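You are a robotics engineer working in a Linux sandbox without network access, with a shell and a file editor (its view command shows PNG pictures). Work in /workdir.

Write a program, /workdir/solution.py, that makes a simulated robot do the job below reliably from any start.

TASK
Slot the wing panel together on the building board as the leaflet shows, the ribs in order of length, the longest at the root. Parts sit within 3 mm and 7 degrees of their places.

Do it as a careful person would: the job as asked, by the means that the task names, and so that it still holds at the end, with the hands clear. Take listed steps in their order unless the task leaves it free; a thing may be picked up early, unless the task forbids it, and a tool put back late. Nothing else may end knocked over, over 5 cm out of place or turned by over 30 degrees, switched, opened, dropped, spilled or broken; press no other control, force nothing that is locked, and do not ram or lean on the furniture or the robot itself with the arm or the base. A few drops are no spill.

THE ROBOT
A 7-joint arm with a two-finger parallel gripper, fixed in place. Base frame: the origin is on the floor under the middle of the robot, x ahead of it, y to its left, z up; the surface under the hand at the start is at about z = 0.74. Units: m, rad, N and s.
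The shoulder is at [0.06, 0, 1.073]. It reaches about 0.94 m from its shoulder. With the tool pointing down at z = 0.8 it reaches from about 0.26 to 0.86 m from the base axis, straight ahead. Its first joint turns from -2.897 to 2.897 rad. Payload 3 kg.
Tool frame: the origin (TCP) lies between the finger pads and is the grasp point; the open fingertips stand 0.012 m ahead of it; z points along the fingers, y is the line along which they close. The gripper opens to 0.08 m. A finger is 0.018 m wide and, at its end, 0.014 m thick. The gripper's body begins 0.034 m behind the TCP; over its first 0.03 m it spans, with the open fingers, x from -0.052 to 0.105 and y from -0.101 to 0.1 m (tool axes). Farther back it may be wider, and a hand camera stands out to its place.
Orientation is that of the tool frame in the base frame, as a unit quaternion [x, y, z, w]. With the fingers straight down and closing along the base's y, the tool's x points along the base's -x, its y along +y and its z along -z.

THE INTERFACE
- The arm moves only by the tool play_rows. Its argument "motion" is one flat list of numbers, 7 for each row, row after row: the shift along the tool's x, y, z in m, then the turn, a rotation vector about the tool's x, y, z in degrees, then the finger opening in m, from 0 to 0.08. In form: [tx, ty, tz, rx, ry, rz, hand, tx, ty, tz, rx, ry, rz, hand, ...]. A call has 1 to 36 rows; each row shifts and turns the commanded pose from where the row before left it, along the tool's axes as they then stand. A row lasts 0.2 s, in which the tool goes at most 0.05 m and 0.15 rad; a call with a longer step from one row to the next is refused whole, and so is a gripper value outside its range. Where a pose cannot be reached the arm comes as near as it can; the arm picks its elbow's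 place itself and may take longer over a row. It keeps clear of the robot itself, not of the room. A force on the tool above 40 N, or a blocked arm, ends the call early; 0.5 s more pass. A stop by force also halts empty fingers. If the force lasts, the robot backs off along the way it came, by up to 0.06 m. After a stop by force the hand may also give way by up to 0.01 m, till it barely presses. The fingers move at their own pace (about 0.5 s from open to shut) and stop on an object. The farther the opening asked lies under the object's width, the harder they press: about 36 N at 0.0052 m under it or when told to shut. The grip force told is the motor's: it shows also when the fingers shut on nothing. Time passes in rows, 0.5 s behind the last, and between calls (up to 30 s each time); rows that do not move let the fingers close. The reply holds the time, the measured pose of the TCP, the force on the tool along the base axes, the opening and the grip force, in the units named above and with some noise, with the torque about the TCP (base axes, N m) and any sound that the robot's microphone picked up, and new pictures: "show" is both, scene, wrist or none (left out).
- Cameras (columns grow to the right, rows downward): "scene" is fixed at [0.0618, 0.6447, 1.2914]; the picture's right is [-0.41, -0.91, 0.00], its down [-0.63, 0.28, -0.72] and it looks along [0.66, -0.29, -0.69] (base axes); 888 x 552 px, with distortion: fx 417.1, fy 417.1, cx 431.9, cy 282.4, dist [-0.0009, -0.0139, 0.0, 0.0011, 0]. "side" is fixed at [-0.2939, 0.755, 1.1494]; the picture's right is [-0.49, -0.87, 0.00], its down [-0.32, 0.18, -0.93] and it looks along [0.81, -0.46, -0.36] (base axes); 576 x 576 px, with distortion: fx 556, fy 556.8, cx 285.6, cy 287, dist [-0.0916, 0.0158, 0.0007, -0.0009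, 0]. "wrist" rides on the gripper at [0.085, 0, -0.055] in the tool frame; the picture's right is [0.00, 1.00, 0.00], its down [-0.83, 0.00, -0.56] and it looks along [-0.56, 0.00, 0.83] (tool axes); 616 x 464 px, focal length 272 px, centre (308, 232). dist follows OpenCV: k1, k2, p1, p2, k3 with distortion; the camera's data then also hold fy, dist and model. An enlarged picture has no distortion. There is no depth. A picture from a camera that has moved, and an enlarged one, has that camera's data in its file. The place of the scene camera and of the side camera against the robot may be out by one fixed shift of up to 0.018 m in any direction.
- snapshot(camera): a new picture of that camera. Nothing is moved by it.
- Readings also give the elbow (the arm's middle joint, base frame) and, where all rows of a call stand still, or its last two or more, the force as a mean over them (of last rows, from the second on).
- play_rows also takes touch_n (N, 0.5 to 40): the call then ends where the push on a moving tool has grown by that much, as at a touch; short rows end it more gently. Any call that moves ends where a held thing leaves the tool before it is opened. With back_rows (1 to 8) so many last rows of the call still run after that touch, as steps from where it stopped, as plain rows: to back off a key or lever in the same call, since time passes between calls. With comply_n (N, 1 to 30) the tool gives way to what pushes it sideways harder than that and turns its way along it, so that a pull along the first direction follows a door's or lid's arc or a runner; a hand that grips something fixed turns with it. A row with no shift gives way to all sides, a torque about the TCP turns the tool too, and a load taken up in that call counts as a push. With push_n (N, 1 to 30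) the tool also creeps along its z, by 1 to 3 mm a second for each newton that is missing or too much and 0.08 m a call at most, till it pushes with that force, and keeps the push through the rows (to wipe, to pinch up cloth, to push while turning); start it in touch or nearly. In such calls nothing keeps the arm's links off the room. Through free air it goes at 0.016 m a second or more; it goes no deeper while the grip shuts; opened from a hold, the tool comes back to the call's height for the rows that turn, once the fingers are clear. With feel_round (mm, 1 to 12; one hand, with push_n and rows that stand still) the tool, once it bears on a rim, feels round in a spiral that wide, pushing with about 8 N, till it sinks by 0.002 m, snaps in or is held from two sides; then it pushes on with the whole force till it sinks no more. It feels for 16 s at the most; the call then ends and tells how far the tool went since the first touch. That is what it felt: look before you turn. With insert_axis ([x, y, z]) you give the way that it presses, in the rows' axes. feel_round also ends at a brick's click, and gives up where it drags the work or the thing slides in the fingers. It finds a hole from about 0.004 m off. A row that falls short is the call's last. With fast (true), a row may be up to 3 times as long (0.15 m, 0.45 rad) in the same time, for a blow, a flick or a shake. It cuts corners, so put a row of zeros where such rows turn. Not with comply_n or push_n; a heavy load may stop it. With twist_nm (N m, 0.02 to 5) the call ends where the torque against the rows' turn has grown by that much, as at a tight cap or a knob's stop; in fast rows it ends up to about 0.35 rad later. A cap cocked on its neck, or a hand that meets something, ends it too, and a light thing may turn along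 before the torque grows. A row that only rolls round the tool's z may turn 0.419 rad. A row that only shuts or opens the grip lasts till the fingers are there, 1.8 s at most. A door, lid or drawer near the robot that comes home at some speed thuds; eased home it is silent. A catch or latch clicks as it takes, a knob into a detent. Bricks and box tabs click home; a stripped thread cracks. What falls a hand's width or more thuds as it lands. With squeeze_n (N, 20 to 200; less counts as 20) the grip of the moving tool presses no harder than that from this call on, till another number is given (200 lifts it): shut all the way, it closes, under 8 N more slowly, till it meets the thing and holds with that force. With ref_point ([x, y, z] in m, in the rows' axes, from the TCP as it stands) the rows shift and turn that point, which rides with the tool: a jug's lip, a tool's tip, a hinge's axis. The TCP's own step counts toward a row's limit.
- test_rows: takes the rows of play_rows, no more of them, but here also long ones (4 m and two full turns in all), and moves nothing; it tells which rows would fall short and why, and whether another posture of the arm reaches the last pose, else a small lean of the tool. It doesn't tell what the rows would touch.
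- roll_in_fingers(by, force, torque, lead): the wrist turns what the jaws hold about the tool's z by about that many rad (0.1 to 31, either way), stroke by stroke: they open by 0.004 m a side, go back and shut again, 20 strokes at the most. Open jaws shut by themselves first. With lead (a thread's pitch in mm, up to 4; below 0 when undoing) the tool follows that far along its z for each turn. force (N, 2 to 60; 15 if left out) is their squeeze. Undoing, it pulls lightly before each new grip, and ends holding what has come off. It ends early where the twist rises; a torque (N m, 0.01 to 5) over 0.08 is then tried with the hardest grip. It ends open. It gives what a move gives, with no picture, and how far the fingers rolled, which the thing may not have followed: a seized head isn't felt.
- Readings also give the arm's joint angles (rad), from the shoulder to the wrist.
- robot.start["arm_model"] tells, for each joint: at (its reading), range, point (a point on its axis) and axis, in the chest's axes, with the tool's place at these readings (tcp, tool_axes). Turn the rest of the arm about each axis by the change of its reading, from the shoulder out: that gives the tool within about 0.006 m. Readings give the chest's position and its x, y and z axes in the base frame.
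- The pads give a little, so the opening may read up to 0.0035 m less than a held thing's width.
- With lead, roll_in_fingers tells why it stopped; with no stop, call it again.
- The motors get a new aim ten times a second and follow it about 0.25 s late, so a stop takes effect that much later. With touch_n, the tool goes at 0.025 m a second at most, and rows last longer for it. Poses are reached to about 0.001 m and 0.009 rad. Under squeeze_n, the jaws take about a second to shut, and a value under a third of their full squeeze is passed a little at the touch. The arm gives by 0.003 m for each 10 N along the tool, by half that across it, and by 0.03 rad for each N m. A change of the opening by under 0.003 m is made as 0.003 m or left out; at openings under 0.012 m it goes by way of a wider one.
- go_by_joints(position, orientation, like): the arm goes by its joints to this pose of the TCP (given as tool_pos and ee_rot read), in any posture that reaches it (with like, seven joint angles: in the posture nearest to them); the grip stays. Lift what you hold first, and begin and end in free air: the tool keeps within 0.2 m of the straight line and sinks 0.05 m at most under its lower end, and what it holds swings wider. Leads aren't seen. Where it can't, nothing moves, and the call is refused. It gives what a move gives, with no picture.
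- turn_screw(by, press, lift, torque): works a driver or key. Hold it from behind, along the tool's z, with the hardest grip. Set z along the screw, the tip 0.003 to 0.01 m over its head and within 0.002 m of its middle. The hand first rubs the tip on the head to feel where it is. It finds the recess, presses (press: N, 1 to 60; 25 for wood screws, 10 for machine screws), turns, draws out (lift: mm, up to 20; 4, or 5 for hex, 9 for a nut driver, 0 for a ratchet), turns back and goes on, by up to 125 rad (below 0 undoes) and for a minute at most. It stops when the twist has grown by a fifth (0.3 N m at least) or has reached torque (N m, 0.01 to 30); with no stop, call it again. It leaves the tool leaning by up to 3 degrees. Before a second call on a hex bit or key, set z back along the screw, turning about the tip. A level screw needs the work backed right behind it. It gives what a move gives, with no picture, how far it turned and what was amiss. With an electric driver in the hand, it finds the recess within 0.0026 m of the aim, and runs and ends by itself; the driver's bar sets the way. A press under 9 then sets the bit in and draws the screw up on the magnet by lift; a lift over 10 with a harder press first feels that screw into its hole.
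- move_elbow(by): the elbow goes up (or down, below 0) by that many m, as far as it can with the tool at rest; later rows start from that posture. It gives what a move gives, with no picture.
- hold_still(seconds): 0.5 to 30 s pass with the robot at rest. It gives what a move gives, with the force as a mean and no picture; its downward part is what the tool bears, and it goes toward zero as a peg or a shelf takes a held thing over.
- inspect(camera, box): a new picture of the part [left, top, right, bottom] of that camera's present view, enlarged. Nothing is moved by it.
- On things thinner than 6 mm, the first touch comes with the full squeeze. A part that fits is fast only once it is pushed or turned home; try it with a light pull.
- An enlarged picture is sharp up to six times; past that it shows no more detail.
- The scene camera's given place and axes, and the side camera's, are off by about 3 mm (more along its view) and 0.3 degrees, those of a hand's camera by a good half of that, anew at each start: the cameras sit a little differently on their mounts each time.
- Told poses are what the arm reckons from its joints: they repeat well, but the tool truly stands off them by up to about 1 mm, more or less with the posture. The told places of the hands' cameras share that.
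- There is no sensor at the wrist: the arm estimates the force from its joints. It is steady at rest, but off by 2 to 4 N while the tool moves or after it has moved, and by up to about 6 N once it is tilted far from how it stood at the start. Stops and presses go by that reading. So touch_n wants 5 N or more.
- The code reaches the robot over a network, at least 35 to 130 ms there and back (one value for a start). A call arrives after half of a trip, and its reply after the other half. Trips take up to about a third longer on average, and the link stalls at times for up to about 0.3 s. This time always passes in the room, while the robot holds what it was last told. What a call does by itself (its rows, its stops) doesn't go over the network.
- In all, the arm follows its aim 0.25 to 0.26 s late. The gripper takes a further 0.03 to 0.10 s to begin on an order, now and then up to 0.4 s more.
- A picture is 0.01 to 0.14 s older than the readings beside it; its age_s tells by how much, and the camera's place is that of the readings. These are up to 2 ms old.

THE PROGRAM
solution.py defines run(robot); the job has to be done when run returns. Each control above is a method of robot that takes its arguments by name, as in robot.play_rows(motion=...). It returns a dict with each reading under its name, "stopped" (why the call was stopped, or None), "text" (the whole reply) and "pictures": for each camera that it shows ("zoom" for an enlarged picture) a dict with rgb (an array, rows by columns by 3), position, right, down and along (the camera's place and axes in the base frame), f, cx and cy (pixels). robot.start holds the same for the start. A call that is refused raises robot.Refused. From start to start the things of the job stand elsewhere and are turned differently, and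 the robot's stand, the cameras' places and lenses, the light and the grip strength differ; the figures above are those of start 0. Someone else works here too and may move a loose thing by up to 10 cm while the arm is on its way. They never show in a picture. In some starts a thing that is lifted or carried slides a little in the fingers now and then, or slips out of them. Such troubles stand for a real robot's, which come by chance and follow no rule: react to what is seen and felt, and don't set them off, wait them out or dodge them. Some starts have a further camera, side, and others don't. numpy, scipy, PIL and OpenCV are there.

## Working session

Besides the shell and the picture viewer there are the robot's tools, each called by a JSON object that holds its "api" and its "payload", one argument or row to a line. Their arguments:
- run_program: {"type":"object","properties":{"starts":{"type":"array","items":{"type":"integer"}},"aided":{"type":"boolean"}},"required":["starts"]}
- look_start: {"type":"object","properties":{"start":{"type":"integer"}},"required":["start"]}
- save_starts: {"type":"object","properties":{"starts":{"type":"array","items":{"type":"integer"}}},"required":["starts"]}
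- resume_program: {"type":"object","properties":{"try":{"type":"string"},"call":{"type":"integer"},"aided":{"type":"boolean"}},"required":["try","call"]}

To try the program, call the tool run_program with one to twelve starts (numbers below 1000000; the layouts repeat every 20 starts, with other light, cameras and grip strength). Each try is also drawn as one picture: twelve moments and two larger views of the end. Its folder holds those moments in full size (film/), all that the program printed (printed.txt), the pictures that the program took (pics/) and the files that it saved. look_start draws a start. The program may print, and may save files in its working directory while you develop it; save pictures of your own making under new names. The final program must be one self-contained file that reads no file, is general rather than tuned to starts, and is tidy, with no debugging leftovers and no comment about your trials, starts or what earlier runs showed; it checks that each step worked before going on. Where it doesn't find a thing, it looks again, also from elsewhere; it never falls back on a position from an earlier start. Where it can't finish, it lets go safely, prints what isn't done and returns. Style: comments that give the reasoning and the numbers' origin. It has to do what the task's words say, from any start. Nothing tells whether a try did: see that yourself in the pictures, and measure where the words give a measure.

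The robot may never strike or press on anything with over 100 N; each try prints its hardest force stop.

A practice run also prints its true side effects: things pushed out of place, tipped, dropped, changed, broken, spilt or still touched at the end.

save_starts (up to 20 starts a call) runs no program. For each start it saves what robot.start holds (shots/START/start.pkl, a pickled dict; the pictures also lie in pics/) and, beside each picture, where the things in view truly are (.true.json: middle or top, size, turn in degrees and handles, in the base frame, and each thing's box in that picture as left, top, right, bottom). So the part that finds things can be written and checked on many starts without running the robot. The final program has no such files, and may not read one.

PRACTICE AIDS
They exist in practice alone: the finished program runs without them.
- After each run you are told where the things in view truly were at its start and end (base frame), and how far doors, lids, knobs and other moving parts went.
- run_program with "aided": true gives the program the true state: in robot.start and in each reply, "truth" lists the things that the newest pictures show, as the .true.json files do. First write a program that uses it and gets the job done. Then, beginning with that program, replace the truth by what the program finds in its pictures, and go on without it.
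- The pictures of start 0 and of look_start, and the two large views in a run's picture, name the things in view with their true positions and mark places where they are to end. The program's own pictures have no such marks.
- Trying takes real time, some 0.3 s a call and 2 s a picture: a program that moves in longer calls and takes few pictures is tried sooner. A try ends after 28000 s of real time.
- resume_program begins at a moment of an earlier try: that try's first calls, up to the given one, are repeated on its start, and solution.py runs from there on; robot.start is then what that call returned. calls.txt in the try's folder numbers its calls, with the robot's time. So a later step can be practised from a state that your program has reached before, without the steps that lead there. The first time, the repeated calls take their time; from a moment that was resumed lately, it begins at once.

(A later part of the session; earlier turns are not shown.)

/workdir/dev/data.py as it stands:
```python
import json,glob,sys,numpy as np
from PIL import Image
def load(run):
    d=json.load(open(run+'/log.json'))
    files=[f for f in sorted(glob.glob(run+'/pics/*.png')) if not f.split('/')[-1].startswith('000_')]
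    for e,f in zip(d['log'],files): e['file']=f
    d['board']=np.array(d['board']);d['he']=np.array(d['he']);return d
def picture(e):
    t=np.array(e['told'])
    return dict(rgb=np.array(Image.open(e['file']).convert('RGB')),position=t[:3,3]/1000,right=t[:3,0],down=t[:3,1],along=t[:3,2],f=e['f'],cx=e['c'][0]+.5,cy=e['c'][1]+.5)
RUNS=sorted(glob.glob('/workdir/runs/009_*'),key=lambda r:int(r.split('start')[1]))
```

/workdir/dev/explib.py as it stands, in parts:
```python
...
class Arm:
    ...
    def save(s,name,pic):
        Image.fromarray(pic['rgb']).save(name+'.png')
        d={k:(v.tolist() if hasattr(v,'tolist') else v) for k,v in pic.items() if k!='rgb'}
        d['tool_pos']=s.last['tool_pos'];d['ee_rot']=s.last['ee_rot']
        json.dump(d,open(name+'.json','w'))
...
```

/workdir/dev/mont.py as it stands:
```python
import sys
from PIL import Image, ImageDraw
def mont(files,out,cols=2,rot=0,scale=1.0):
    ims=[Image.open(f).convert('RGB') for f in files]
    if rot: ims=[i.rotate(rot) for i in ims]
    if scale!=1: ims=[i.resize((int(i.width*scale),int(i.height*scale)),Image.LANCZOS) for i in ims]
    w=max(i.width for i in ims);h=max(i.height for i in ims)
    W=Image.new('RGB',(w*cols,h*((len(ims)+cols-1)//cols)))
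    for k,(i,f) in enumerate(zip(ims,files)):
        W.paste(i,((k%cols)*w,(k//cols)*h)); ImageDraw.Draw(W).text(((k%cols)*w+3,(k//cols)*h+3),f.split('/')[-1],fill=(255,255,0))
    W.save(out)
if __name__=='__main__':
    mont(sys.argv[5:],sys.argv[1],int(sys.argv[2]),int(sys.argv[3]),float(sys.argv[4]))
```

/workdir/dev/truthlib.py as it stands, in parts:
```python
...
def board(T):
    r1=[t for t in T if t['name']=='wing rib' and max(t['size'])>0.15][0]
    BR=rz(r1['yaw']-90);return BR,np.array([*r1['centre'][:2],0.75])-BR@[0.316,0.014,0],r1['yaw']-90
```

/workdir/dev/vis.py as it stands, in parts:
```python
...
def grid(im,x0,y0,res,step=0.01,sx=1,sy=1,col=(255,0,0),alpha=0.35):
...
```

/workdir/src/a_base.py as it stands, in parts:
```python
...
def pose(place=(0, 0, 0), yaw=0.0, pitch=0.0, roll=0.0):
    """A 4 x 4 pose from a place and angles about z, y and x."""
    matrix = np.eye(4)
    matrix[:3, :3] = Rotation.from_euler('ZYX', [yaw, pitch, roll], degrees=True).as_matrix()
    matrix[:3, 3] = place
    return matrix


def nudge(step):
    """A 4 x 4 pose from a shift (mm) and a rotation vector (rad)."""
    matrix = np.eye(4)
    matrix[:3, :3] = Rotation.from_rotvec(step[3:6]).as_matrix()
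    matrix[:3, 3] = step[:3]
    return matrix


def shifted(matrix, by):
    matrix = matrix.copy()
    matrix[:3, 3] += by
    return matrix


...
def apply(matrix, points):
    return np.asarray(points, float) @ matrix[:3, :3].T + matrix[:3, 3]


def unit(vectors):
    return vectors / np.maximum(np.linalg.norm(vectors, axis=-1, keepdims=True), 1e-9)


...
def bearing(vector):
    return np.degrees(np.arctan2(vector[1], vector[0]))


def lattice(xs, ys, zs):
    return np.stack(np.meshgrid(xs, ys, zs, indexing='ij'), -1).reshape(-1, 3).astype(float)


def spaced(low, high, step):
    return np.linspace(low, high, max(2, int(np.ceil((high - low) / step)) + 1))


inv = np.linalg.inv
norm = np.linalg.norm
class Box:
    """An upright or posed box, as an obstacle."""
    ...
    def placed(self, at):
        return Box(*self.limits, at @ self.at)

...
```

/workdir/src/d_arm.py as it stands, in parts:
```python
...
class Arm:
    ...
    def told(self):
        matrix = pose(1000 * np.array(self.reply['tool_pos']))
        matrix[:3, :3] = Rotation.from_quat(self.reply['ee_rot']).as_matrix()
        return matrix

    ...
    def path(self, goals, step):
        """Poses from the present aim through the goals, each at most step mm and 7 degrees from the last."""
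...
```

View /tmp/m2.png

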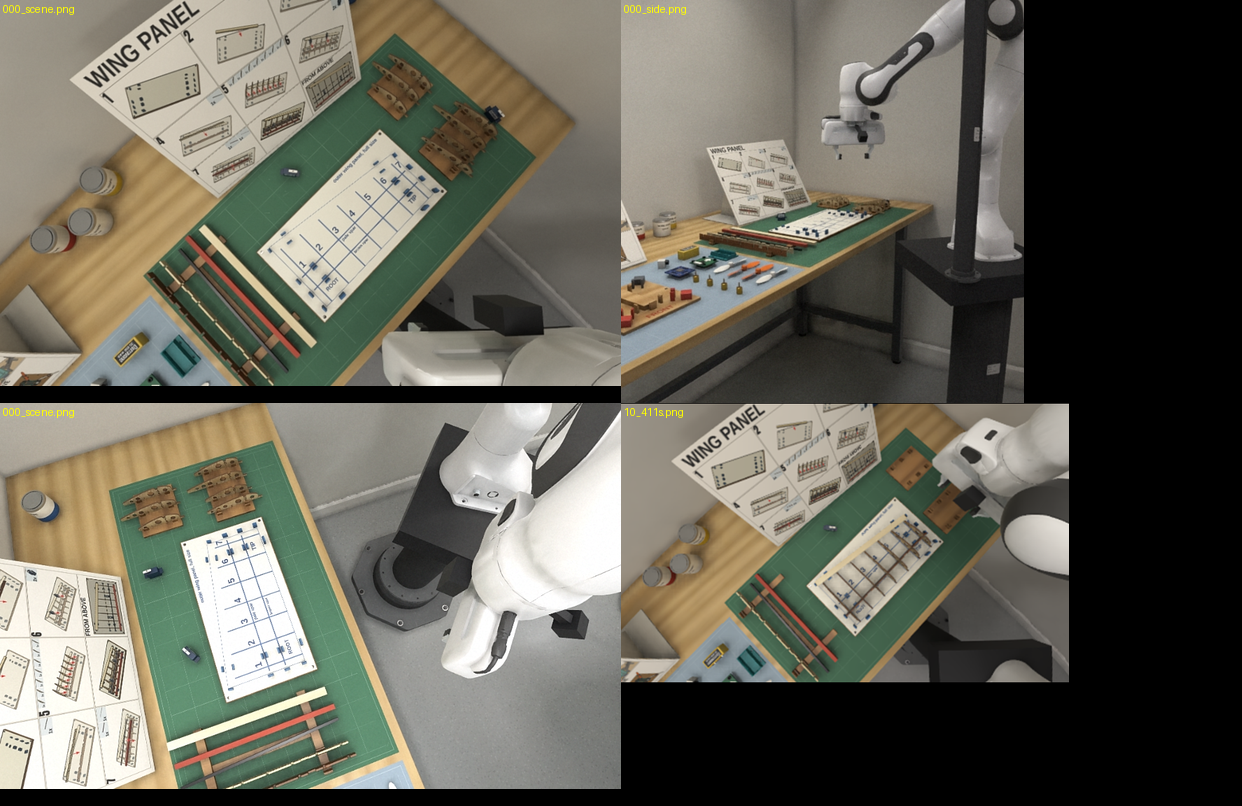

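```bash
cd /workdir; cat > src/b_view.py <<'E'


class View:
    """One picture with its camera; self.at is the camera's pose in the board frame."""

    def __init__(self, picture, tool_place=None):
        self.rgb = picture['rgb']
        self.focal = picture['f']
        self.centre = np.array([picture['cx'], picture['cy']]) - 0.5
        self.told = pose(1000 * np.array(picture['position']))
        axes = np.column_stack([picture['right'], picture['down'], picture['along']])
        self.told[:3, :3] = Rotation.from_matrix(axes).as_matrix()
        self.tool_place = tool_place
        self.at = self.told
        self.fingers = []

    @property
    def place(self):
        return self.at[:3, 3]

    def project(self, points):
        local = (points - self.place) @ self.at[:3, :3]
        return local[..., :2] / np.maximum(local[..., 2:], 1) * self.focal + self.centre

    def back(self, pixels, height):
        """Where the rays of these pixels meet a level plane."""
        rays = np.c_[(pixels - self.centre) / self.focal, np.ones(len(pixels))] @ self.at[:3, :3].T
        return self.place + rays * ((height - self.place[2]) / rays[:, 2:])

    def inside(self, pixels, border=2):
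        return ((pixels >= border) & (pixels < np.array(self.rgb.shape[1::-1]) - 1 - border)).all(-1)


def sample(image, pixels):
    pixels = pixels.astype(np.float32)
    return cv2.remap(image, pixels[..., 0], pixels[..., 1], cv2.INTER_LINEAR)


RIB_LINES = (-148.6, -99.0, -49.4, 0.2, 49.8, 99.1, 148.8)
PLAN = np.array([(0, x, y) for k, x in enumerate(RIB_LINES) for y in range(-34, 104 - 7 * k, 4)
                 if min(abs(y), abs(y - 36)) > 5]
                + [(1, x, y) for y in (0.6, 35.9, -40.4) for x in range(-110, 110, 5)
                   if abs((x + 25) % 50 - 25) > 6])


def printed_lines(view, reach):
    """The rows of PLAN whose line shows within reach mm of where it is expected, and its pixels there."""
    points = np.c_[PLAN[:, 1:], np.zeros(len(PLAN))]
    across = np.eye(3)[PLAN[:, 0].astype(int)]
    offsets = np.linspace(-reach, reach, 41)
    pixels = view.project(points[:, None] + offsets[:, None] * across[:, None])
    red = sample(view.rgb[..., 0].astype(np.float32), pixels)
    left, right = red[:, :3].mean(1), red[:, -3:].mean(1)
    ink = 1 - red / np.maximum(np.linspace(left, right, 41).T, 1)
    good = view.inside(pixels).all(1) & (np.abs(left - right) < 0.05 * (left + right)) & (ink.max(1) > 0.15)
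    ink = np.maximum(ink - 0.3 * ink.max(1, keepdims=True), 0)
    ink /= np.maximum(ink.sum(1, keepdims=True), 1e-9)
    middle = ink @ offsets
    good &= np.sqrt((ink * (offsets - middle[:, None]) ** 2).sum(1)) < 1.2
    return PLAN[good], view.project(points + middle[:, None] * across)[good]


def line_errors(view, lines, pixels):
    rows, axis = np.arange(len(lines)), lines[:, 0].astype(int)
    return view.back(pixels, 0)[rows, axis] - lines[rows, 1 + axis]


class Mount:
    """How the hand camera really sits, and with that the pose of each of its pictures."""

    def __init__(self, on_tool):
        self.on_tool = on_tool
        self.correction = np.eye(4)
        self.lean = np.eye(3)
        self.white = np.ones(3)

    def camera(self, view):
        matrix = np.eye(4)
        matrix[:3, :3] = self.lean @ view.told[:3, :3]
        matrix[:3, 3] = view.tool_place - matrix[:3, :3] @ inv(self.on_tool)[:3, 3]
        return matrix @ self.correction

    def calibrate(self, views, board):
        """Fits the mount and the board's pose to the printed lines; returns that pose and the rms misfit."""
        spread = np.r_[[3] * 3, [0.005] * 3, [0.0015] * 3, 100, 100, 20, 1,
                       np.tile([0.2] * 3 + [0.0005] * 3, len(views))]

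        def place(x):
            self.correction, self.lean = nudge(x[:6]), Rotation.from_rotvec(x[6:9]).as_matrix()
            moved = board @ pose(x[9:12], np.degrees(x[12]))
            for view, own in zip(views, x[13:].reshape(-1, 6)):
                view.at = inv(moved) @ self.camera(view) @ nudge(own)
            return moved

        def errors(x):
            place(x)
            return np.concatenate([line_errors(view, *lines) for view, lines in zip(views, found)])

        x = np.zeros(len(spread))
        for reach in (8, 5, 3):
            place(x)
            found = [printed_lines(view, reach) for view in views]
            x = least_squares(lambda x: np.r_[errors(x) / 0.5, x / spread], x, loss='soft_l1',
                              x_scale=np.minimum(spread, 1), max_nfev=15).x
        good = np.sum(np.abs(errors(x)) < 0.5)
        paper = lattice((-125, -75, -25, 25, 75, 125), (-25, 18, 75), [0])[:, None]
        seen = np.vstack([sample(view.rgb, view.project(paper))[:, 0] for view in views]).astype(float)
        seen = seen[(seen.min(1) > 60) & (seen.max(1) < 250)]
        if len(seen):
            self.white = np.median(seen / seen[:, 1:2], axis=0)
        return place(x), good
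E
cat > dev/offline.py <<'E'
import sys,pickle,os;sys.path[:0]=['/workdir/dev','/workdir']
from data import *
np.set_printoptions(precision=2,suppress=True,linewidth=200)
src=''.join(open(f).read() for f in sorted(glob.glob('/workdir/src/[a-c]*.py')))
exec(compile(src,'src','exec'))
CAMERA=np.array([[0,-0.8269,-0.5623,85],[1,0,0,0],[0,-0.5623,0.8269,-55],[0,0,0,1.]])
class Run:
    def __init__(s,r):
        s.name=r.split('start')[1];s.d=load(r);s.log=s.d['log'];s.m=Mount(CAMERA);c=r+'/cal.pkl'
        if os.path.exists(c): s.board,s.m.__dict__=pickle.load(open(c,'rb'))
        else:
            s.board,g=s.m.calibrate([View(picture(e),np.array(e['tool'])[:3,3]) for e in s.log[:8]],shifted(s.d['board'],(0,0,-2)));pickle.dump((s.board,s.m.__dict__),open(c,'wb'))
    def entries(s,tag): return [e for e in s.log if e['tag']==tag]
    def view(s,e):
        v=View(picture(e),np.array(e['tool'])[:3,3]);v.at=inv(s.board)@s.m.camera(v);v.tool=inv(s.board)@np.array(e['tool']);v.e=e
        if 'prepare' in dir(v): v.prepare(s.m.white,v.tool,e['grip'])
        return v
    def views(s,tag): return [s.view(e) for e in s.entries(tag)]
    def truth(s,e,name,L=None):
        return [(apply(inv(s.board),1000*np.array(t['centre'])),t['yaw']-bearing(s.board[:3,0]),t['tilt']) for t in e['truth'] if t['name']==name and (L is None or abs(1000*max(t['size'])-L)<2.5)]
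E
cat > /tmp/rib.py <<'E'
import sys;sys.path.insert(0,'/workdir/dev')
from offline import *
import vis
R=[Run(r) for r in RUNS];res=0.125
for r in R: print(r.name,r.m.white,'%.1f'%r.board[2,3])
out=[]
for k in range(7):
    S,Z=np.meshgrid(np.arange(-46,115,res),np.arange(31,-3,-res))
    r=[q for q in R if q.name=='13'][0]
    V=[v for v in r.views('rib%d_done'%k) if v.place[0]>-150+50*k][0]
    c=r.truth(V.e,'wing rib',(152,144,138,130,124,116,109)[k])[0][0]
    im=sample(V.rgb,V.project(np.stack([np.full_like(S,-150+50*k+0.1+1.5),S,Z],-1)))
    out.append(vis.grid(im.copy(),-0.046,0.031,res/1000,0.01,1,-1))
Image.fromarray(np.vstack(out[::2])).save('/tmp/m.png')
E
python3 /tmp/rib.py
```

```text
6 [1.02 1.   0.9 ] 750.2
9 [1.03 1.   0.89] 750.8
10 [1.06 1.   0.88] 749.5
11 [1.03 1.   0.93] 750.2
13 [0.98 1.   0.94] 750.1
14 [1.02 1.   0.93] 750.3
15 [1.02 1.   0.92] 749.9
16 [1.02 1.   0.92] 750.1
17 [1.09 1.   0.88] 750.2
18 [0.99 1.   0.93] 749.7
19 [1.04 1.   0.93] 749.8
20 [1.01 1.   0.96] 749.7
```

View /tmp/m.png

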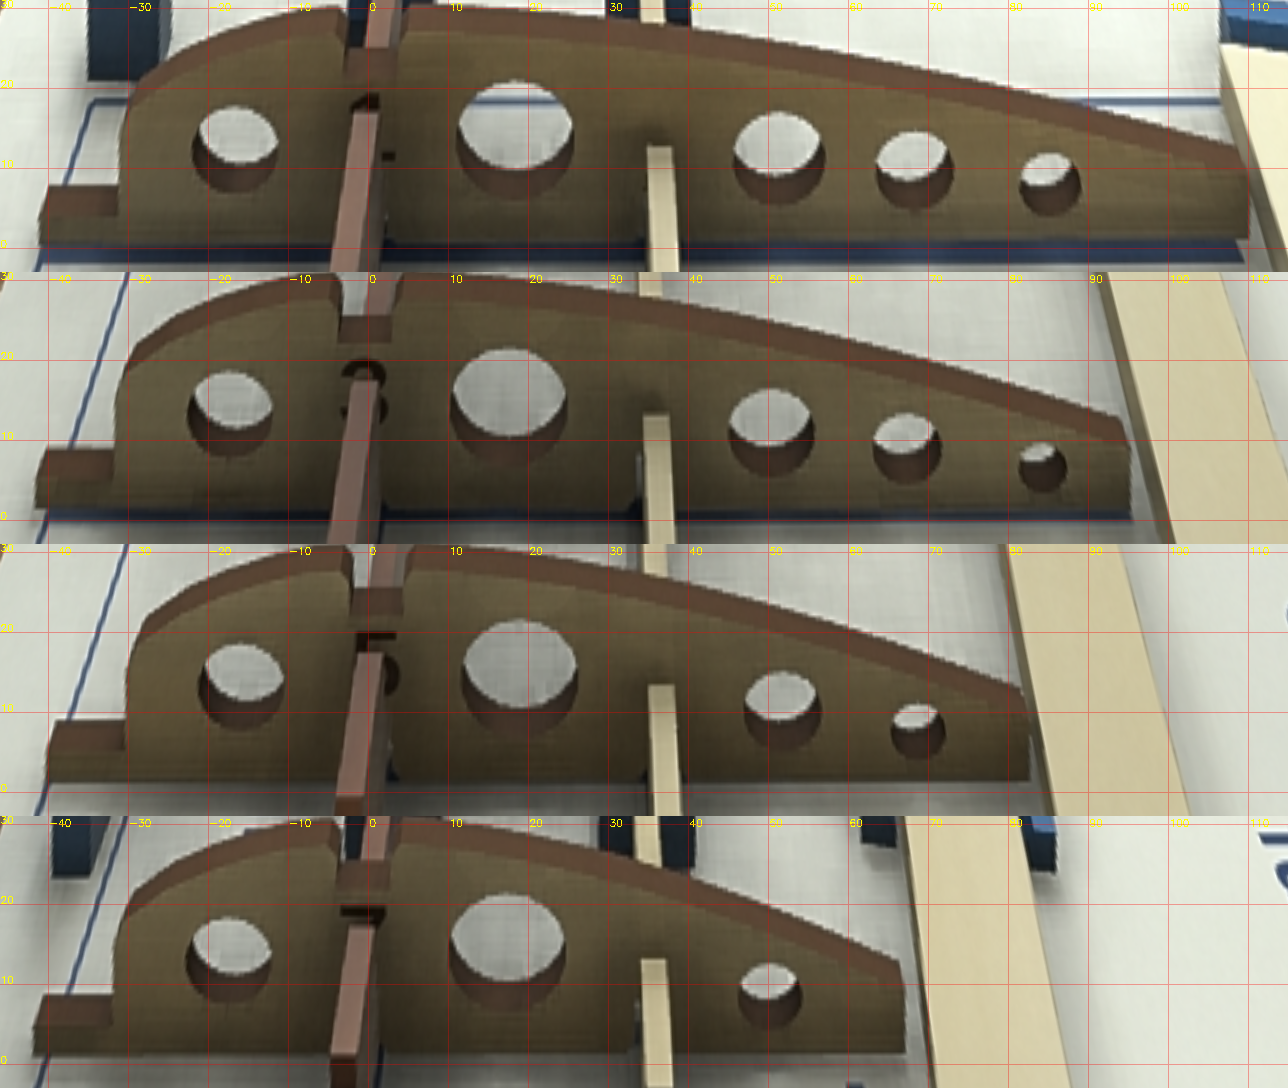

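```bash
cd /workdir; python3 - <<'E'
import sys;sys.path.insert(0,'/workdir/dev')
from data import *
from mont import mont
def f(s,tag,i=0): return [e['file'] for e in load(f'runs/009_start{s}')['log'] if e['tag']==tag][i]
mont([f(13,'servo_loose',0),f(13,'servo_loose',1),f(13,'servo_above'),f(13,'S_strips',0),f(19,'S_strips',1),f(19,'S_front',0),f(19,'S_front',1),f(19,'S_rear',1),f(19,'rib3_done',0)],'/tmp/m.png',3,180,0.85)
E
```

```text
(no output)
```

View /tmp/m.png

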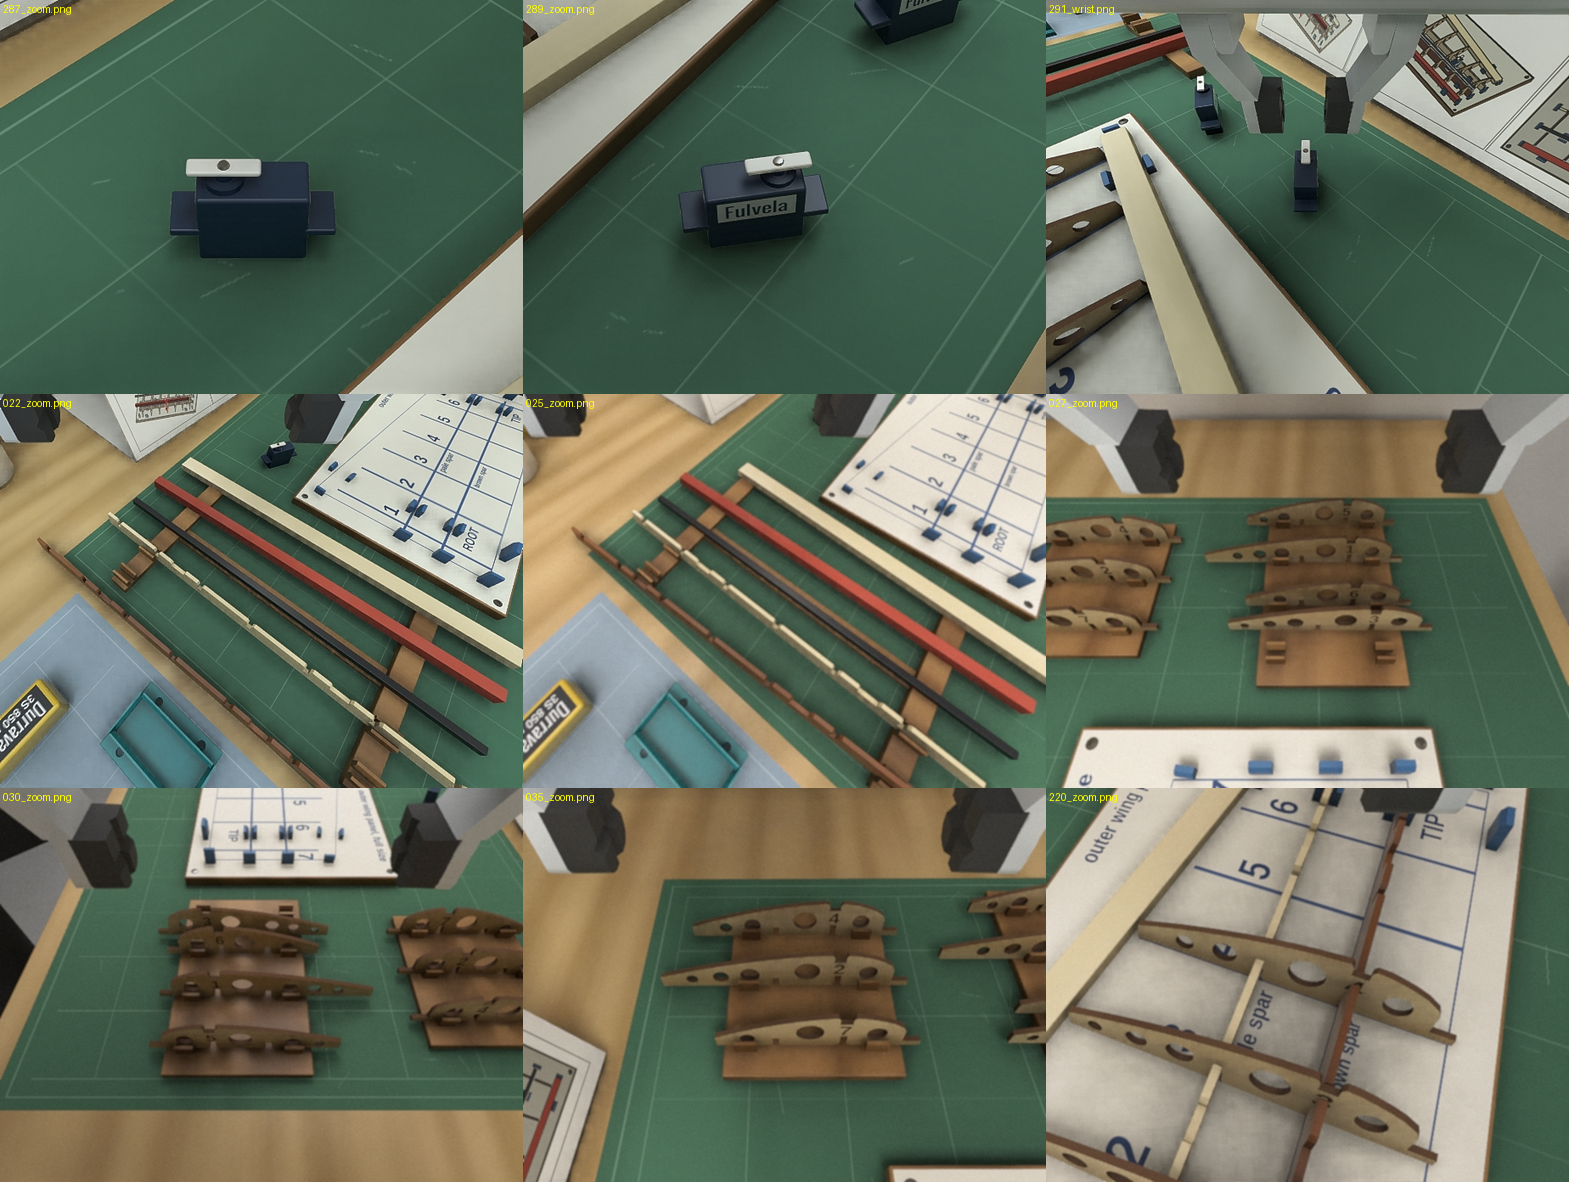

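```bash
cd /workdir; python3 - <<'E'
s=open('src/b_view.py').read()
s=s.replace('''        self.fingers = []
''','''        self.fingers = []
        self.colours = self.tensor = self.grain = None

    def prepare(self, white, tool, opening):
        """Works out colours and edges, and notes where the fingers block the view."""
        logs = np.log(self.rgb.astype(np.float32) / white.astype(np.float32) + 12)
        red, green, blue = cv2.split(cv2.GaussianBlur(logs, (0, 0), 0.8))
        self.colours = cv2.merge([red - green, blue - green, green - np.float32(np.log(200))])
        soft = cv2.GaussianBlur(logs, (0, 0), 0.9)
        right, down = (cv2.Scharr(soft, -1, *order, scale=1 / 32) for order in ((1, 0), (0, 1)))
        self.tensor = np.dstack([(right * right).sum(2), (right * down).sum(2), (down * down).sum(2)])
        self.grain = 0.012 + 1.5 * np.sqrt(np.median(self.tensor[::4, ::4, 0] + self.tensor[::4, ::4, 2]))
        self.fingers = [box.placed(tool) for box in finger_boxes(opening)]

    def edge_strength(self, tensor, normal):
        """How much more the colour changes along this picture direction than across it, in grains."""
        u, v = normal[..., 0], normal[..., 1]
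        along = tensor[..., 0] * u * u + 2 * tensor[..., 1] * u * v + tensor[..., 2] * v * v
        return np.sqrt(np.maximum(3 * along - 2 * (tensor[..., 0] + tensor[..., 2]), 0)) / self.grain

    def sees(self, points, blockers=()):
        clear = self.inside(self.project(points))
        for box in [*self.fingers, *blockers]:
            clear &= ~box.hides(self.place, points)
        return clear
''')
open('src/b_view.py','w').write(s)
s=open('src/a_base.py').read()
s+='''
    def hides(self, eye, points):
        """Whether the line of sight from the eye to each point passes through the box."""
        start = (eye - self.at[:3, 3]) @ self.at[:3, :3]
        rays = (points - eye) @ self.at[:3, :3] + 1e-9
        a, b = (self.low - start) / rays, (self.high - start) / rays
        return np.maximum(np.minimum(a, b).max(-1), 0) < np.minimum(np.maximum(a, b).min(-1), 1)


TIP = 11.0
FINGER = 14.8


def finger_boxes(opening):
    """The two fingers in the tool frame: the pad section, then two steps for the flaring stem."""
    steps = ((9, FINGER, -7, TIP), (10, 22, -18, -7), (10, 33, -34, -18))
    return [Box(-half, half, opening / 2, opening / 2 + thick, back, front, pose(yaw=side))
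            for side in (0, 180) for half, thick, back, front in steps]
'''
open('src/a_base.py','w').write(s)
E
cat > src/c_shape.py <<'E'


TONES = {
    'cream': (0.05, -0.2, -0.1), 'pale': (0.05, -0.25, -0.3), 'brown': (0.45, -0.2, -1.1), 'red': (0.8, -0.1, -1.0),
    'black': (0.0, 0.05, -1.5), 'ply': (0.17, -0.35, -0.8), 'burnt': (0.3, -0.15, -1.0), 'navy': (-0.2, 0.3, -1.4),
    'white': (0.0, 0.0, 0.0)}
TONE_SPREAD = {name: (0.1, 0.1, 0.45) for name in TONES}


def likeness(colours, tone):
    return np.exp(-0.5 * (((colours - np.float32(TONES[tone])) / np.float32(TONE_SPREAD[tone])) ** 2).sum(-1))


class Shape:
    """A part as samples of its edges and faces. Its x runs along it, y across its thickness, z up."""

    def __init__(self, *plates, solids=()):
        edges, spots = [], []
        for plate in plates:
            self.add_plate(edges, spots, *plate)
        self.points, self.tangents, self.normals, self.convex, self.weights = map(np.array, zip(*edges))
        self.spots, self.spot_normals, self.spot_tones = map(np.array, zip(*spots))
        self.solids = solids
        low, high = self.points.min(0), self.points.max(0)
        self.box = Box(low[0], high[0], low[1], high[1], low[2], high[2])
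        self.middle = (low + high) / 2

    @staticmethod
    def add_plate(edges, spots, loops, thickness, face, rim, step):
        """A plate cut to an outline (x, z; anticlockwise) with holes (clockwise)."""
        across = np.array([0.0, 1, 0])
        for loop in loops:
            corners = np.insert(np.array(loop, float), 1, 0, axis=1)
            runs = np.roll(corners, -1, 0) - corners
            outward = np.cross(across, unit(runs))
            for corner, run, normal, before in zip(corners, runs, outward, np.roll(outward, 1, 0)):
                count = int(np.ceil(norm(run) / step))
                for point in corner + np.outer((np.arange(count) + 0.5) / count, run):
                    weight = min(norm(run) / count, 4)
                    edges += [(point + side * thickness / 2, unit(run), (normal, side), True, weight)
                              for side in (across, -across)]
                    if norm(run) > 2.5 and loop is loops[0]:
                        spots.append((point, normal, rim))
                if normal @ before < 0.87 and loop is loops[0]:
                    count = max(2, int(thickness / 2.5))
                    edges += [(corner + y * across, across, (normal, before), run @ before < 0, thickness / count)
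                              for y in ((np.arange(count) + 0.5) / count - 0.5) * 0.7 * thickness]
        outlines = [np.array(loop, np.float32) for loop in loops]
        (x0, z0), (x1, z1) = outlines[0].min(0), outlines[0].max(0)
        for x, _, z in lattice(spaced(x0 + 2, x1 - 2, 2 * step), [0], spaced(z0, z1, 7)[:-1] + min(3, (z1 - z0) / 2)):
            depths = [cv2.pointPolygonTest(outline, (x, z), True) for outline in outlines]
            if min([depths[0]] + [-depth for depth in depths[1:]]) > 1.8:
                spots += [((x, side[1] * thickness / 2, z), side, face) for side in (across, -across)]

    def shown_edges(self, view, at, blockers=()):
        points = apply(at, self.points)
        facing = np.einsum('nkj,nj->nk', self.normals @ at[:3, :3].T, unit(view.place - points)) > 0.03
        shown = np.where(self.convex, facing.any(1), facing.all(1))
        return shown & view.sees(points, [*blockers, *(solid.placed(at) for solid in self.solids)])

    def shown_spots(self, view, at, blockers=()):
        points = apply(at, self.spots)
        facing = ((self.spot_normals @ at[:3, :3].T) * unit(view.place - points)).sum(1) > 0.3
        return facing & view.sees(points, [*blockers, *(solid.placed(at) for solid in self.solids)])


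def rectangle(x0, x1, z0, z1):
    return [(x0, z0), (x1, z0), (x1, z1), (x0, z1)]


def strip_shape(width, height, tone):
    return Shape(([rectangle(-165, 165, 0, height)], width, tone, tone, 8))


def spar_shape(height, floor, tone):
    outline = [(-165, 0), (165, 0), (165, height)]
    notches = [(x, 1.85, floor) for x in range(-150, 151, 50)] + [(-75, 7.15, 11), (75, 7.15, 11)]
    for x, half, low in sorted(notches, reverse=True):
        side = [(half + 1.3, height), (half, height - 2), (half, low)]
        outline += [(x + dx, z) for dx, z in side] + [(x - dx, z) for dx, z in side[::-1]]
    return Shape(([outline + [(-165, height)]], 3, tone, tone, 8))


def rib_shape(tail):
    def top(x):
        return 27 - 19 * (x / tail) ** 1.65

    outline = [(-41.7, 0)]
    for x, depth in ((0, 9.2), (36, 7.2)):
        outline += [(x - 3, 0), (x - 1.85, 1.8), (x - 1.85, depth), (x + 1.85, depth), (x + 1.85, 1.8), (x + 3, 0)]
    outline += [(tail, 0)] + [(x, top(x)) for x in spaced(4.5, tail, 9)[::-1]]
    outline += [(3.35, 25.4), (3.35, 21.2), (-3.35, 21.2), (-3.35, 25.4), (-4.5, 26.8), (-12, 25.6), (-17, 24.2),
                (-22, 22.3), (-27, 19.6), (-30, 17.2), (-31.7, 14), (-31.7, 4), (-41.7, 4)]
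    holes = [(-17, 12.1, 5.3)] + [(x, top(x) / 2, share * top(x))
                                  for x, share in ((18, 0.285), (51, 0.265), (68, 0.265), (85, 0.265)) if x < tail - 10]
    angles = np.radians(np.arange(0, -360, -30))
    rings = [np.c_[x + r * 1.03 * np.cos(angles), z + r * 1.03 * np.sin(angles)] for x, z, r in holes]
    return Shape(([outline, *rings], 3, 'ply', 'burnt', 4))


def servo_shape():
    half = [(14, 0), (14, 10.5), (21, 10.5), (21, 12.5), (14, 12.5), (14, 24.5)]
    return Shape(([half + [(-x, z) for x, z in half[::-1]]], 13, 'navy', 'navy', 2.5),
                 ([rectangle(-1, 17, 28.7, 30.5)], 5, 'white', 'white', 2.5),
                 solids=[Box(-13.7, 13.7, -6.2, 6.2, 0.3, 24.2), Box(-20.7, 20.7, -6.2, 6.2, 10.8, 12.2),
                         Box(-0.8, 16.8, -2.3, 2.3, 28.9, 30.3)])


def edge_offsets(view, shape, at, reach, blockers=()):
    """For each shown edge sample: its point, the way across it, how far off the nearest edge in the picture is,
    and how clear that edge is (0 to 1)."""
    shown = shape.shown_edges(view, at, blockers)
    points, tangents = apply(at, shape.points[shown]), shape.tangents[shown] @ at[:3, :3].T
    across = unit(np.cross(tangents, points - view.place))
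    if not len(points):
        return shown, points, across, np.zeros(0), np.zeros(0)
    offsets = np.linspace(-2 * reach, 2 * reach, 25)
    normals = unit(view.project(points + tangents) - view.project(points))[:, None, ::-1] * (1, -1)
    tensor = sample(view.tensor, view.project(points[:, None] + offsets[:, None] * across[:, None]))
    strength = view.edge_strength(tensor, normals)
    before, middle, after = strength[:, :-2], strength[:, 1:-1], strength[:, 2:]
    peaks = offsets[1:-1] + (offsets[1] - offsets[0]) / 2 * (after - before) / np.maximum(2 * middle - before - after, 1e-6)
    clarity = np.where((middle > before) & (middle >= after), middle ** 2 / (middle ** 2 + 1), 0)
    best = np.arange(len(points)), np.argmax(clarity * np.exp(-0.5 * (peaks / reach) ** 2), axis=1)
    return shown, points, across, np.where(clarity[best] > 0, peaks[best], 0), clarity[best]


def refine(shape, views, at, spread, reaches=(1.5, 1.2, 1.0, 0.8, 0.6, 0.5, 0.4), blockers=()):
    """Moves the shape onto the edges in the pictures. spread tells how far it may be from the given pose: along
    its x, y and z (mm) and about them (degrees)."""
    stiffness = 1 / np.r_[spread[:3], np.radians(spread[3:])] ** 2
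    centre = pose(shape.middle)
    moved = np.zeros(6)
    for reach in reaches:
        normal, pull = np.diag(stiffness), -stiffness * moved
        for view in views:
            shown, points, across, offsets, clarity = edge_offsets(view, shape, at, reach, blockers)
            weights = shape.weights[shown] * clarity ** 2 * np.exp(-0.5 * (offsets / reach) ** 2) / (0.1 + reach ** 2)
            across = across @ at[:3, :3]
            slopes = np.c_[across, np.cross(shape.points[shown] - shape.middle, across)]
            normal += slopes.T @ (weights[:, None] * slopes)
            pull += slopes.T @ (weights * offsets)
        step = np.linalg.solve(normal, pull)
        moved += step
        at = at @ centre @ nudge(step) @ inv(centre)
    return at


def agreement(shape, views, at, blockers=(), pick=None):
    """How well edges and colours in the pictures bear out this pose: two shares from 0 to 1."""
    edges, colours = np.array([0, 1e-9]), np.array([0, 1e-9])
    for view in views:
        shown, _, _, offsets, clarity = edge_offsets(view, shape, at, 0.5, blockers)
        weights = (shape.weights if pick is None else shape.weights * pick)[shown]
        edges += weights @ (clarity * np.exp(-0.5 * (offsets / 0.45) ** 2)), weights.sum()
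        shown = shape.shown_spots(view, at, blockers)
        for tone in set(shape.spot_tones[shown]):
            spots = apply(at, shape.spots[shown & (shape.spot_tones == tone)])
            colours += likeness(sample(view.colours, view.project(spots[None])), tone).mean(), 1
    return edges[0] / edges[1], colours[0] / colours[1]
E
cat > /tmp/t1.py <<'E'
import sys;sys.path.insert(0,'/workdir/dev')
from offline import *
from parts import *
import collections,time
R=[Run(r) for r in RUNS]
col=collections.defaultdict(list);sc=collections.defaultdict(list);out={}
for r in R:
    for tag,(name,L,sh) in SH.items():
        for kind in ('loose','done'):
            V=r.views(tag+'_'+kind)[:2]
            if not V: continue
            at=true_pose(r,V,tag)
            if at is None: continue
            a2=refine(sh,V,at,(5,5,3,2,2,5));d=inv(at)@a2
            e,c=agreement(sh,V,a2);sc[tag[:3],kind].append([*(apply(d,sh.middle)-sh.middle),e]);out[r.name,tag,kind]=a2
            for v in V:
                s=sh.shown_spots(v,a2)
                for t in set(sh.spot_tones[s]):
                    for up in (0,1):
                        m=s&(sh.spot_tones==t)&((sh.spot_normals[:,2]>.5)==up)
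                        if m.any(): col[t+' '+tag[:2],up,kind].append(np.median(sample(v.colours,v.project(apply(a2,sh.spots[m])[None]))[0],0))
for k in sorted(sc): print(k,len(sc[k]),np.mean(sc[k],0),np.std(sc[k],0),'min e %.2f'%np.min(sc[k],0)[3])
for k in sorted(col): print(k,np.median(col[k],0),np.std(col[k],0))
pickle.dump(out,open('/workdir/dev/fits.pkl','wb'))
E
cat > dev/parts.py <<'E'
from offline import *
RL=(152,144,138,130,124,116,109)
SH={'te':('trailing edge',None,strip_shape(16,8,'cream')),'main':('main spar',None,spar_shape(19,9,'brown')),'low':('low spar',None,spar_shape(15,7,'pale')),
 'le':('leading edge',None,strip_shape(10,10,'red')),'carbon':('carbon spar',None,strip_shape(6,6,'black')),'servo':('wing servo',None,servo_shape())}
for k in range(7): SH['rib%d'%k]=('wing rib',RL[k],rib_shape(110.4-7.03*k))
def true_pose(r,V,tag):
    name,L,sh=SH[tag];T=[t for v in V for t in r.truth(v.e,name,L)]
    if not T: return None
    mid=np.mean([v.back(np.array([[308.,232]]),5)[0] for v in V],0)
    c,y,tl=min(T,key=lambda t:norm(t[0]-mid))
    if tl>10: return None
    y=y+90 if tag=='servo' else y%180
    return pose(c,y)@pose(-sh.middle)
def draw(v,sh,at,im=None,col=(255,255,0),k=1):
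    im=cv2.resize(v.rgb,None,fx=k,fy=k) if im is None else im
    for p in (v.project(apply(at,sh.points[sh.shown_edges(v,at)]))+.5)*k-.5: cv2.circle(im,(int(p[0]*16),int(p[1]*16)),10,col,-1,cv2.LINE_AA,4)
    return im
E
time python3 /tmp/t1.py
```

```text
('car', 'done') 11 [ 0.4   0.13 -0.79  0.56] [0.54 0.47 0.5  0.04] min e 0.47
('car', 'loose') 12 [ 0.25 -0.17 -0.33  0.78] [1.12 0.63 0.54 0.03] min e 0.74
('le', 'done') 12 [ 0.15  0.31 -0.62  0.7 ] [0.48 0.66 0.54 0.07] min e 0.56
('le', 'loose') 12 [-0.38  0.14 -0.28  0.85] [0.48 0.68 0.35 0.05] min e 0.74
('low', 'done') 10 [-0.01  0.19  0.19  0.58] [0.51 0.43 0.44 0.07] min e 0.45
('low', 'loose') 12 [-0.15 -0.07  0.39  0.68] [0.43 0.59 0.35 0.08] min e 0.55
('mai', 'done') 11 [0.33 0.25 0.09 0.65] [0.33 0.54 0.46 0.08] min e 0.48
('mai', 'loose') 12 [-0.16 -0.04  0.27  0.69] [0.54 0.63 0.46 0.07] min e 0.57
('rib', 'done') 84 [-0.02 -0.1   0.36  0.8 ] [0.55 0.58 0.31 0.04] min e 0.66
('rib', 'loose') 84 [ 0.04 -0.19  0.42  0.74] [0.51 0.6  0.37 0.05] min e 0.57
('ser', 'done') 7 [-0.16  0.06  0.13  0.71] [0.57 0.33 0.42 0.04] min e 0.66
('ser', 'loose') 12 [-0.09 -0.03  0.42  0.73] [0.48 0.59 0.41 0.04] min e 0.64
('te', 'done') 12 [ 0.08  0.04 -0.2   0.68] [0.63 0.38 0.49 0.06] min e 0.58
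('te', 'loose') 12 [ 0.08  0.05 -0.17  0.86] [0.5  0.69 0.37 0.05] min e 0.77
('black ca', 0, 'done') [ 0.04 -0.04 -1.39] [0.02 0.01 0.15]
('black ca', 0, 'loose') [ 0.05 -0.18 -1.7 ] [0.12 0.05 0.15]
('black ca', 1, 'done') [-0.01  0.06 -1.16] [0.01 0.01 0.19]
('black ca', 1, 'loose') [-0.02  0.06 -0.97] [0.01 0.01 0.19]
('brown ma', 0, 'done') [ 0.23 -0.15 -1.26] [0.02 0.02 0.1 ]
('brown ma', 0, 'loose') [ 0.25 -0.34 -1.47] [0.03 0.04 0.2 ]
('brown ma', 1, 'done') [ 0.26 -0.15 -0.91] [0.01 0.02 0.14]
('brown ma', 1, 'loose') [ 0.24 -0.16 -0.7 ] [0.04 0.04 0.12]
('burnt ri', 0, 'loose') [ 0.2  -0.19 -1.24] [0.04 0.05 0.13]
('burnt ri', 1, 'done') [ 0.24 -0.19 -0.99] [0.01 0.01 0.13]
('burnt ri', 1, 'loose') [ 0.24 -0.2  -1.13] [0.01 0.01 0.15]
('cream te', 0, 'done') [ 0.06 -0.16 -0.65] [0.01 0.02 0.13]
('cream te', 0, 'loose') [ 0.03 -0.17 -0.74] [0.01 0.03 0.12]
('cream te', 1, 'done') [ 0.05 -0.14 -0.01] [0.  0.  0.1]
('cream te', 1, 'loose') [ 0.05 -0.13  0.02] [0.   0.   0.09]
('navy se', 0, 'done') [-0.02  0.04 -1.4 ] [0.03 0.06 0.19]
('navy se', 0, 'loose') [-0.31  0.11 -1.51] [0.1  0.08 0.22]
('navy se', 1, 'done') [-0.11  0.19 -0.96] [0.05 0.05 0.37]
('navy se', 1, 'loose') [-0.13  0.22 -1.19] [0.04 0.04 0.25]
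('pale lo', 0, 'done') [ 0.07 -0.18 -0.77] [0.01 0.02 0.08]
('pale lo', 0, 'loose') [ 0.05 -0.21 -0.68] [0.02 0.02 0.24]
('pale lo', 1, 'done') [ 0.05 -0.13 -0.09] [0.   0.01 0.13]
('pale lo', 1, 'loose') [ 0.05 -0.12  0.02] [0.02 0.01 0.1 ]
('ply ri', 0, 'done') [ 0.12 -0.23 -0.89] [0.01 0.02 0.19]
('ply ri', 0, 'loose') [ 0.15 -0.29 -0.96] [0.03 0.05 0.24]
('red le', 0, 'done') [ 0.54 -0.14 -1.42] [0.05 0.03 0.23]
('red le', 0, 'loose') [ 0.59 -0.17 -1.47] [0.03 0.04 0.14]
('red le', 1, 'done') [ 0.68 -0.11 -0.89] [0.   0.01 0.13]
('red le', 1, 'loose') [ 0.67 -0.11 -0.82] [0.01 0.01 0.11]
('white se', 1, 'done') [-0.01  0.02  0.11] [0.01 0.01 0.14]
('white se', 1, 'loose') [-0.    0.02  0.07] [0.01 0.01 0.12]
real	0m20.138s
user	0m19.783s
sys	0m0.372s
```

```bash
cd /workdir; cat > /tmp/t2.py <<'E'
import sys;sys.path.insert(0,'/workdir/dev')
from parts import *
R=[Run(r) for r in RUNS];F=pickle.load(open('dev/fits.pkl','rb'))
def resid(tag):
    sh=SH[tag][2];n=len(sh.points);A=np.zeros((n,3,3));b=np.zeros((n,3));W=np.zeros(n);N=np.zeros(n)
    for r in R:
        for kind in ('loose','done'):
            if (r.name,tag,kind) not in F: continue
            at=F[r.name,tag,kind]
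            for v in r.views(tag+'_'+kind)[:2]:
                s,p,ac,o,c=edge_offsets(v,sh,at,0.8);ac=ac@at[:3,:3];w=c**2*np.exp(-.5*(o/.8)**2)
                A[s]+=w[:,None,None]*ac[:,:,None]*ac[:,None];b[s]+=(w*o)[:,None]*ac;W[s]+=c*np.exp(-.5*(o/.45)**2);N[s]+=1
    return sh,np.linalg.solve(A+np.eye(3)*.3,b[...,None])[...,0],W/np.maximum(N,1),N
tiles=[]
for tag,k,x0 in (('rib0',9,-45),('rib3',9,-45),('rib5',9,-45),('rib6',9,-45),('low',9,-170),('main',9,-170),('te',9,-170),('servo',9,-45)):
    sh,d,W,N=resid(tag);im=np.full((36*k if tag[:2] in('ri','se') else 24*k,160*k,3),255,np.uint8)
    for p,q,w,n in zip(sh.points,d,W,N):
        if n<4: continue
        f=lambda p:(int((p[0]-x0)*k),int(im.shape[0]-(p[2]+3)*k))
        col=(0,0,0) if w>.5 else (255,0,0) if w<.3 else (255,160,0)
        cv2.circle(im,f(p),2,col,-1);cv2.line(im,f(p),f(p+5*q),(0,0,255) if p[1]>0 else (0,170,0),1)
    cv2.putText(im,tag,(im.shape[1]-80,20),0,.6,(0,0,0));tiles.append(im)
    if tag in('te','low','main','servo'):
        for nm,m in (('top+',(sh.points[:,2]>sh.box.high[2]-.1)&(sh.points[:,1]>0)),('bot+',(sh.points[:,2]<.1)&(sh.points[:,1]>0))): print(tag,nm,d[m&(N>4)].mean(0),W[m&(N>4)].mean())
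Image.fromarray(cv2.resize(np.vstack(tiles),None,fx=.8,fy=.8,interpolation=cv2.INTER_AREA)).save('/tmp/m.png')
E
python3 /tmp/t2.py
```

```text
low top+ [-0.01  0.14  0.05] 0.5810092230178661
low bot+ [-0.   -0.02  0.01] 0.7949880571045969
main top+ [0.01 0.06 0.05] 0.6675443385234701
main bot+ [ 0.   -0.08  0.03] 0.7557015305149737
te top+ [-0.    0.05 -0.13] 0.7588485515156131
te bot+ [ 0.   -0.13  0.08] 0.8242802269434579
servo top+ [-0.13  0.12 -0.61] 0.43127198316186643
servo bot+ [ 0.   -0.17  0.1 ] 0.6948510866504312
```

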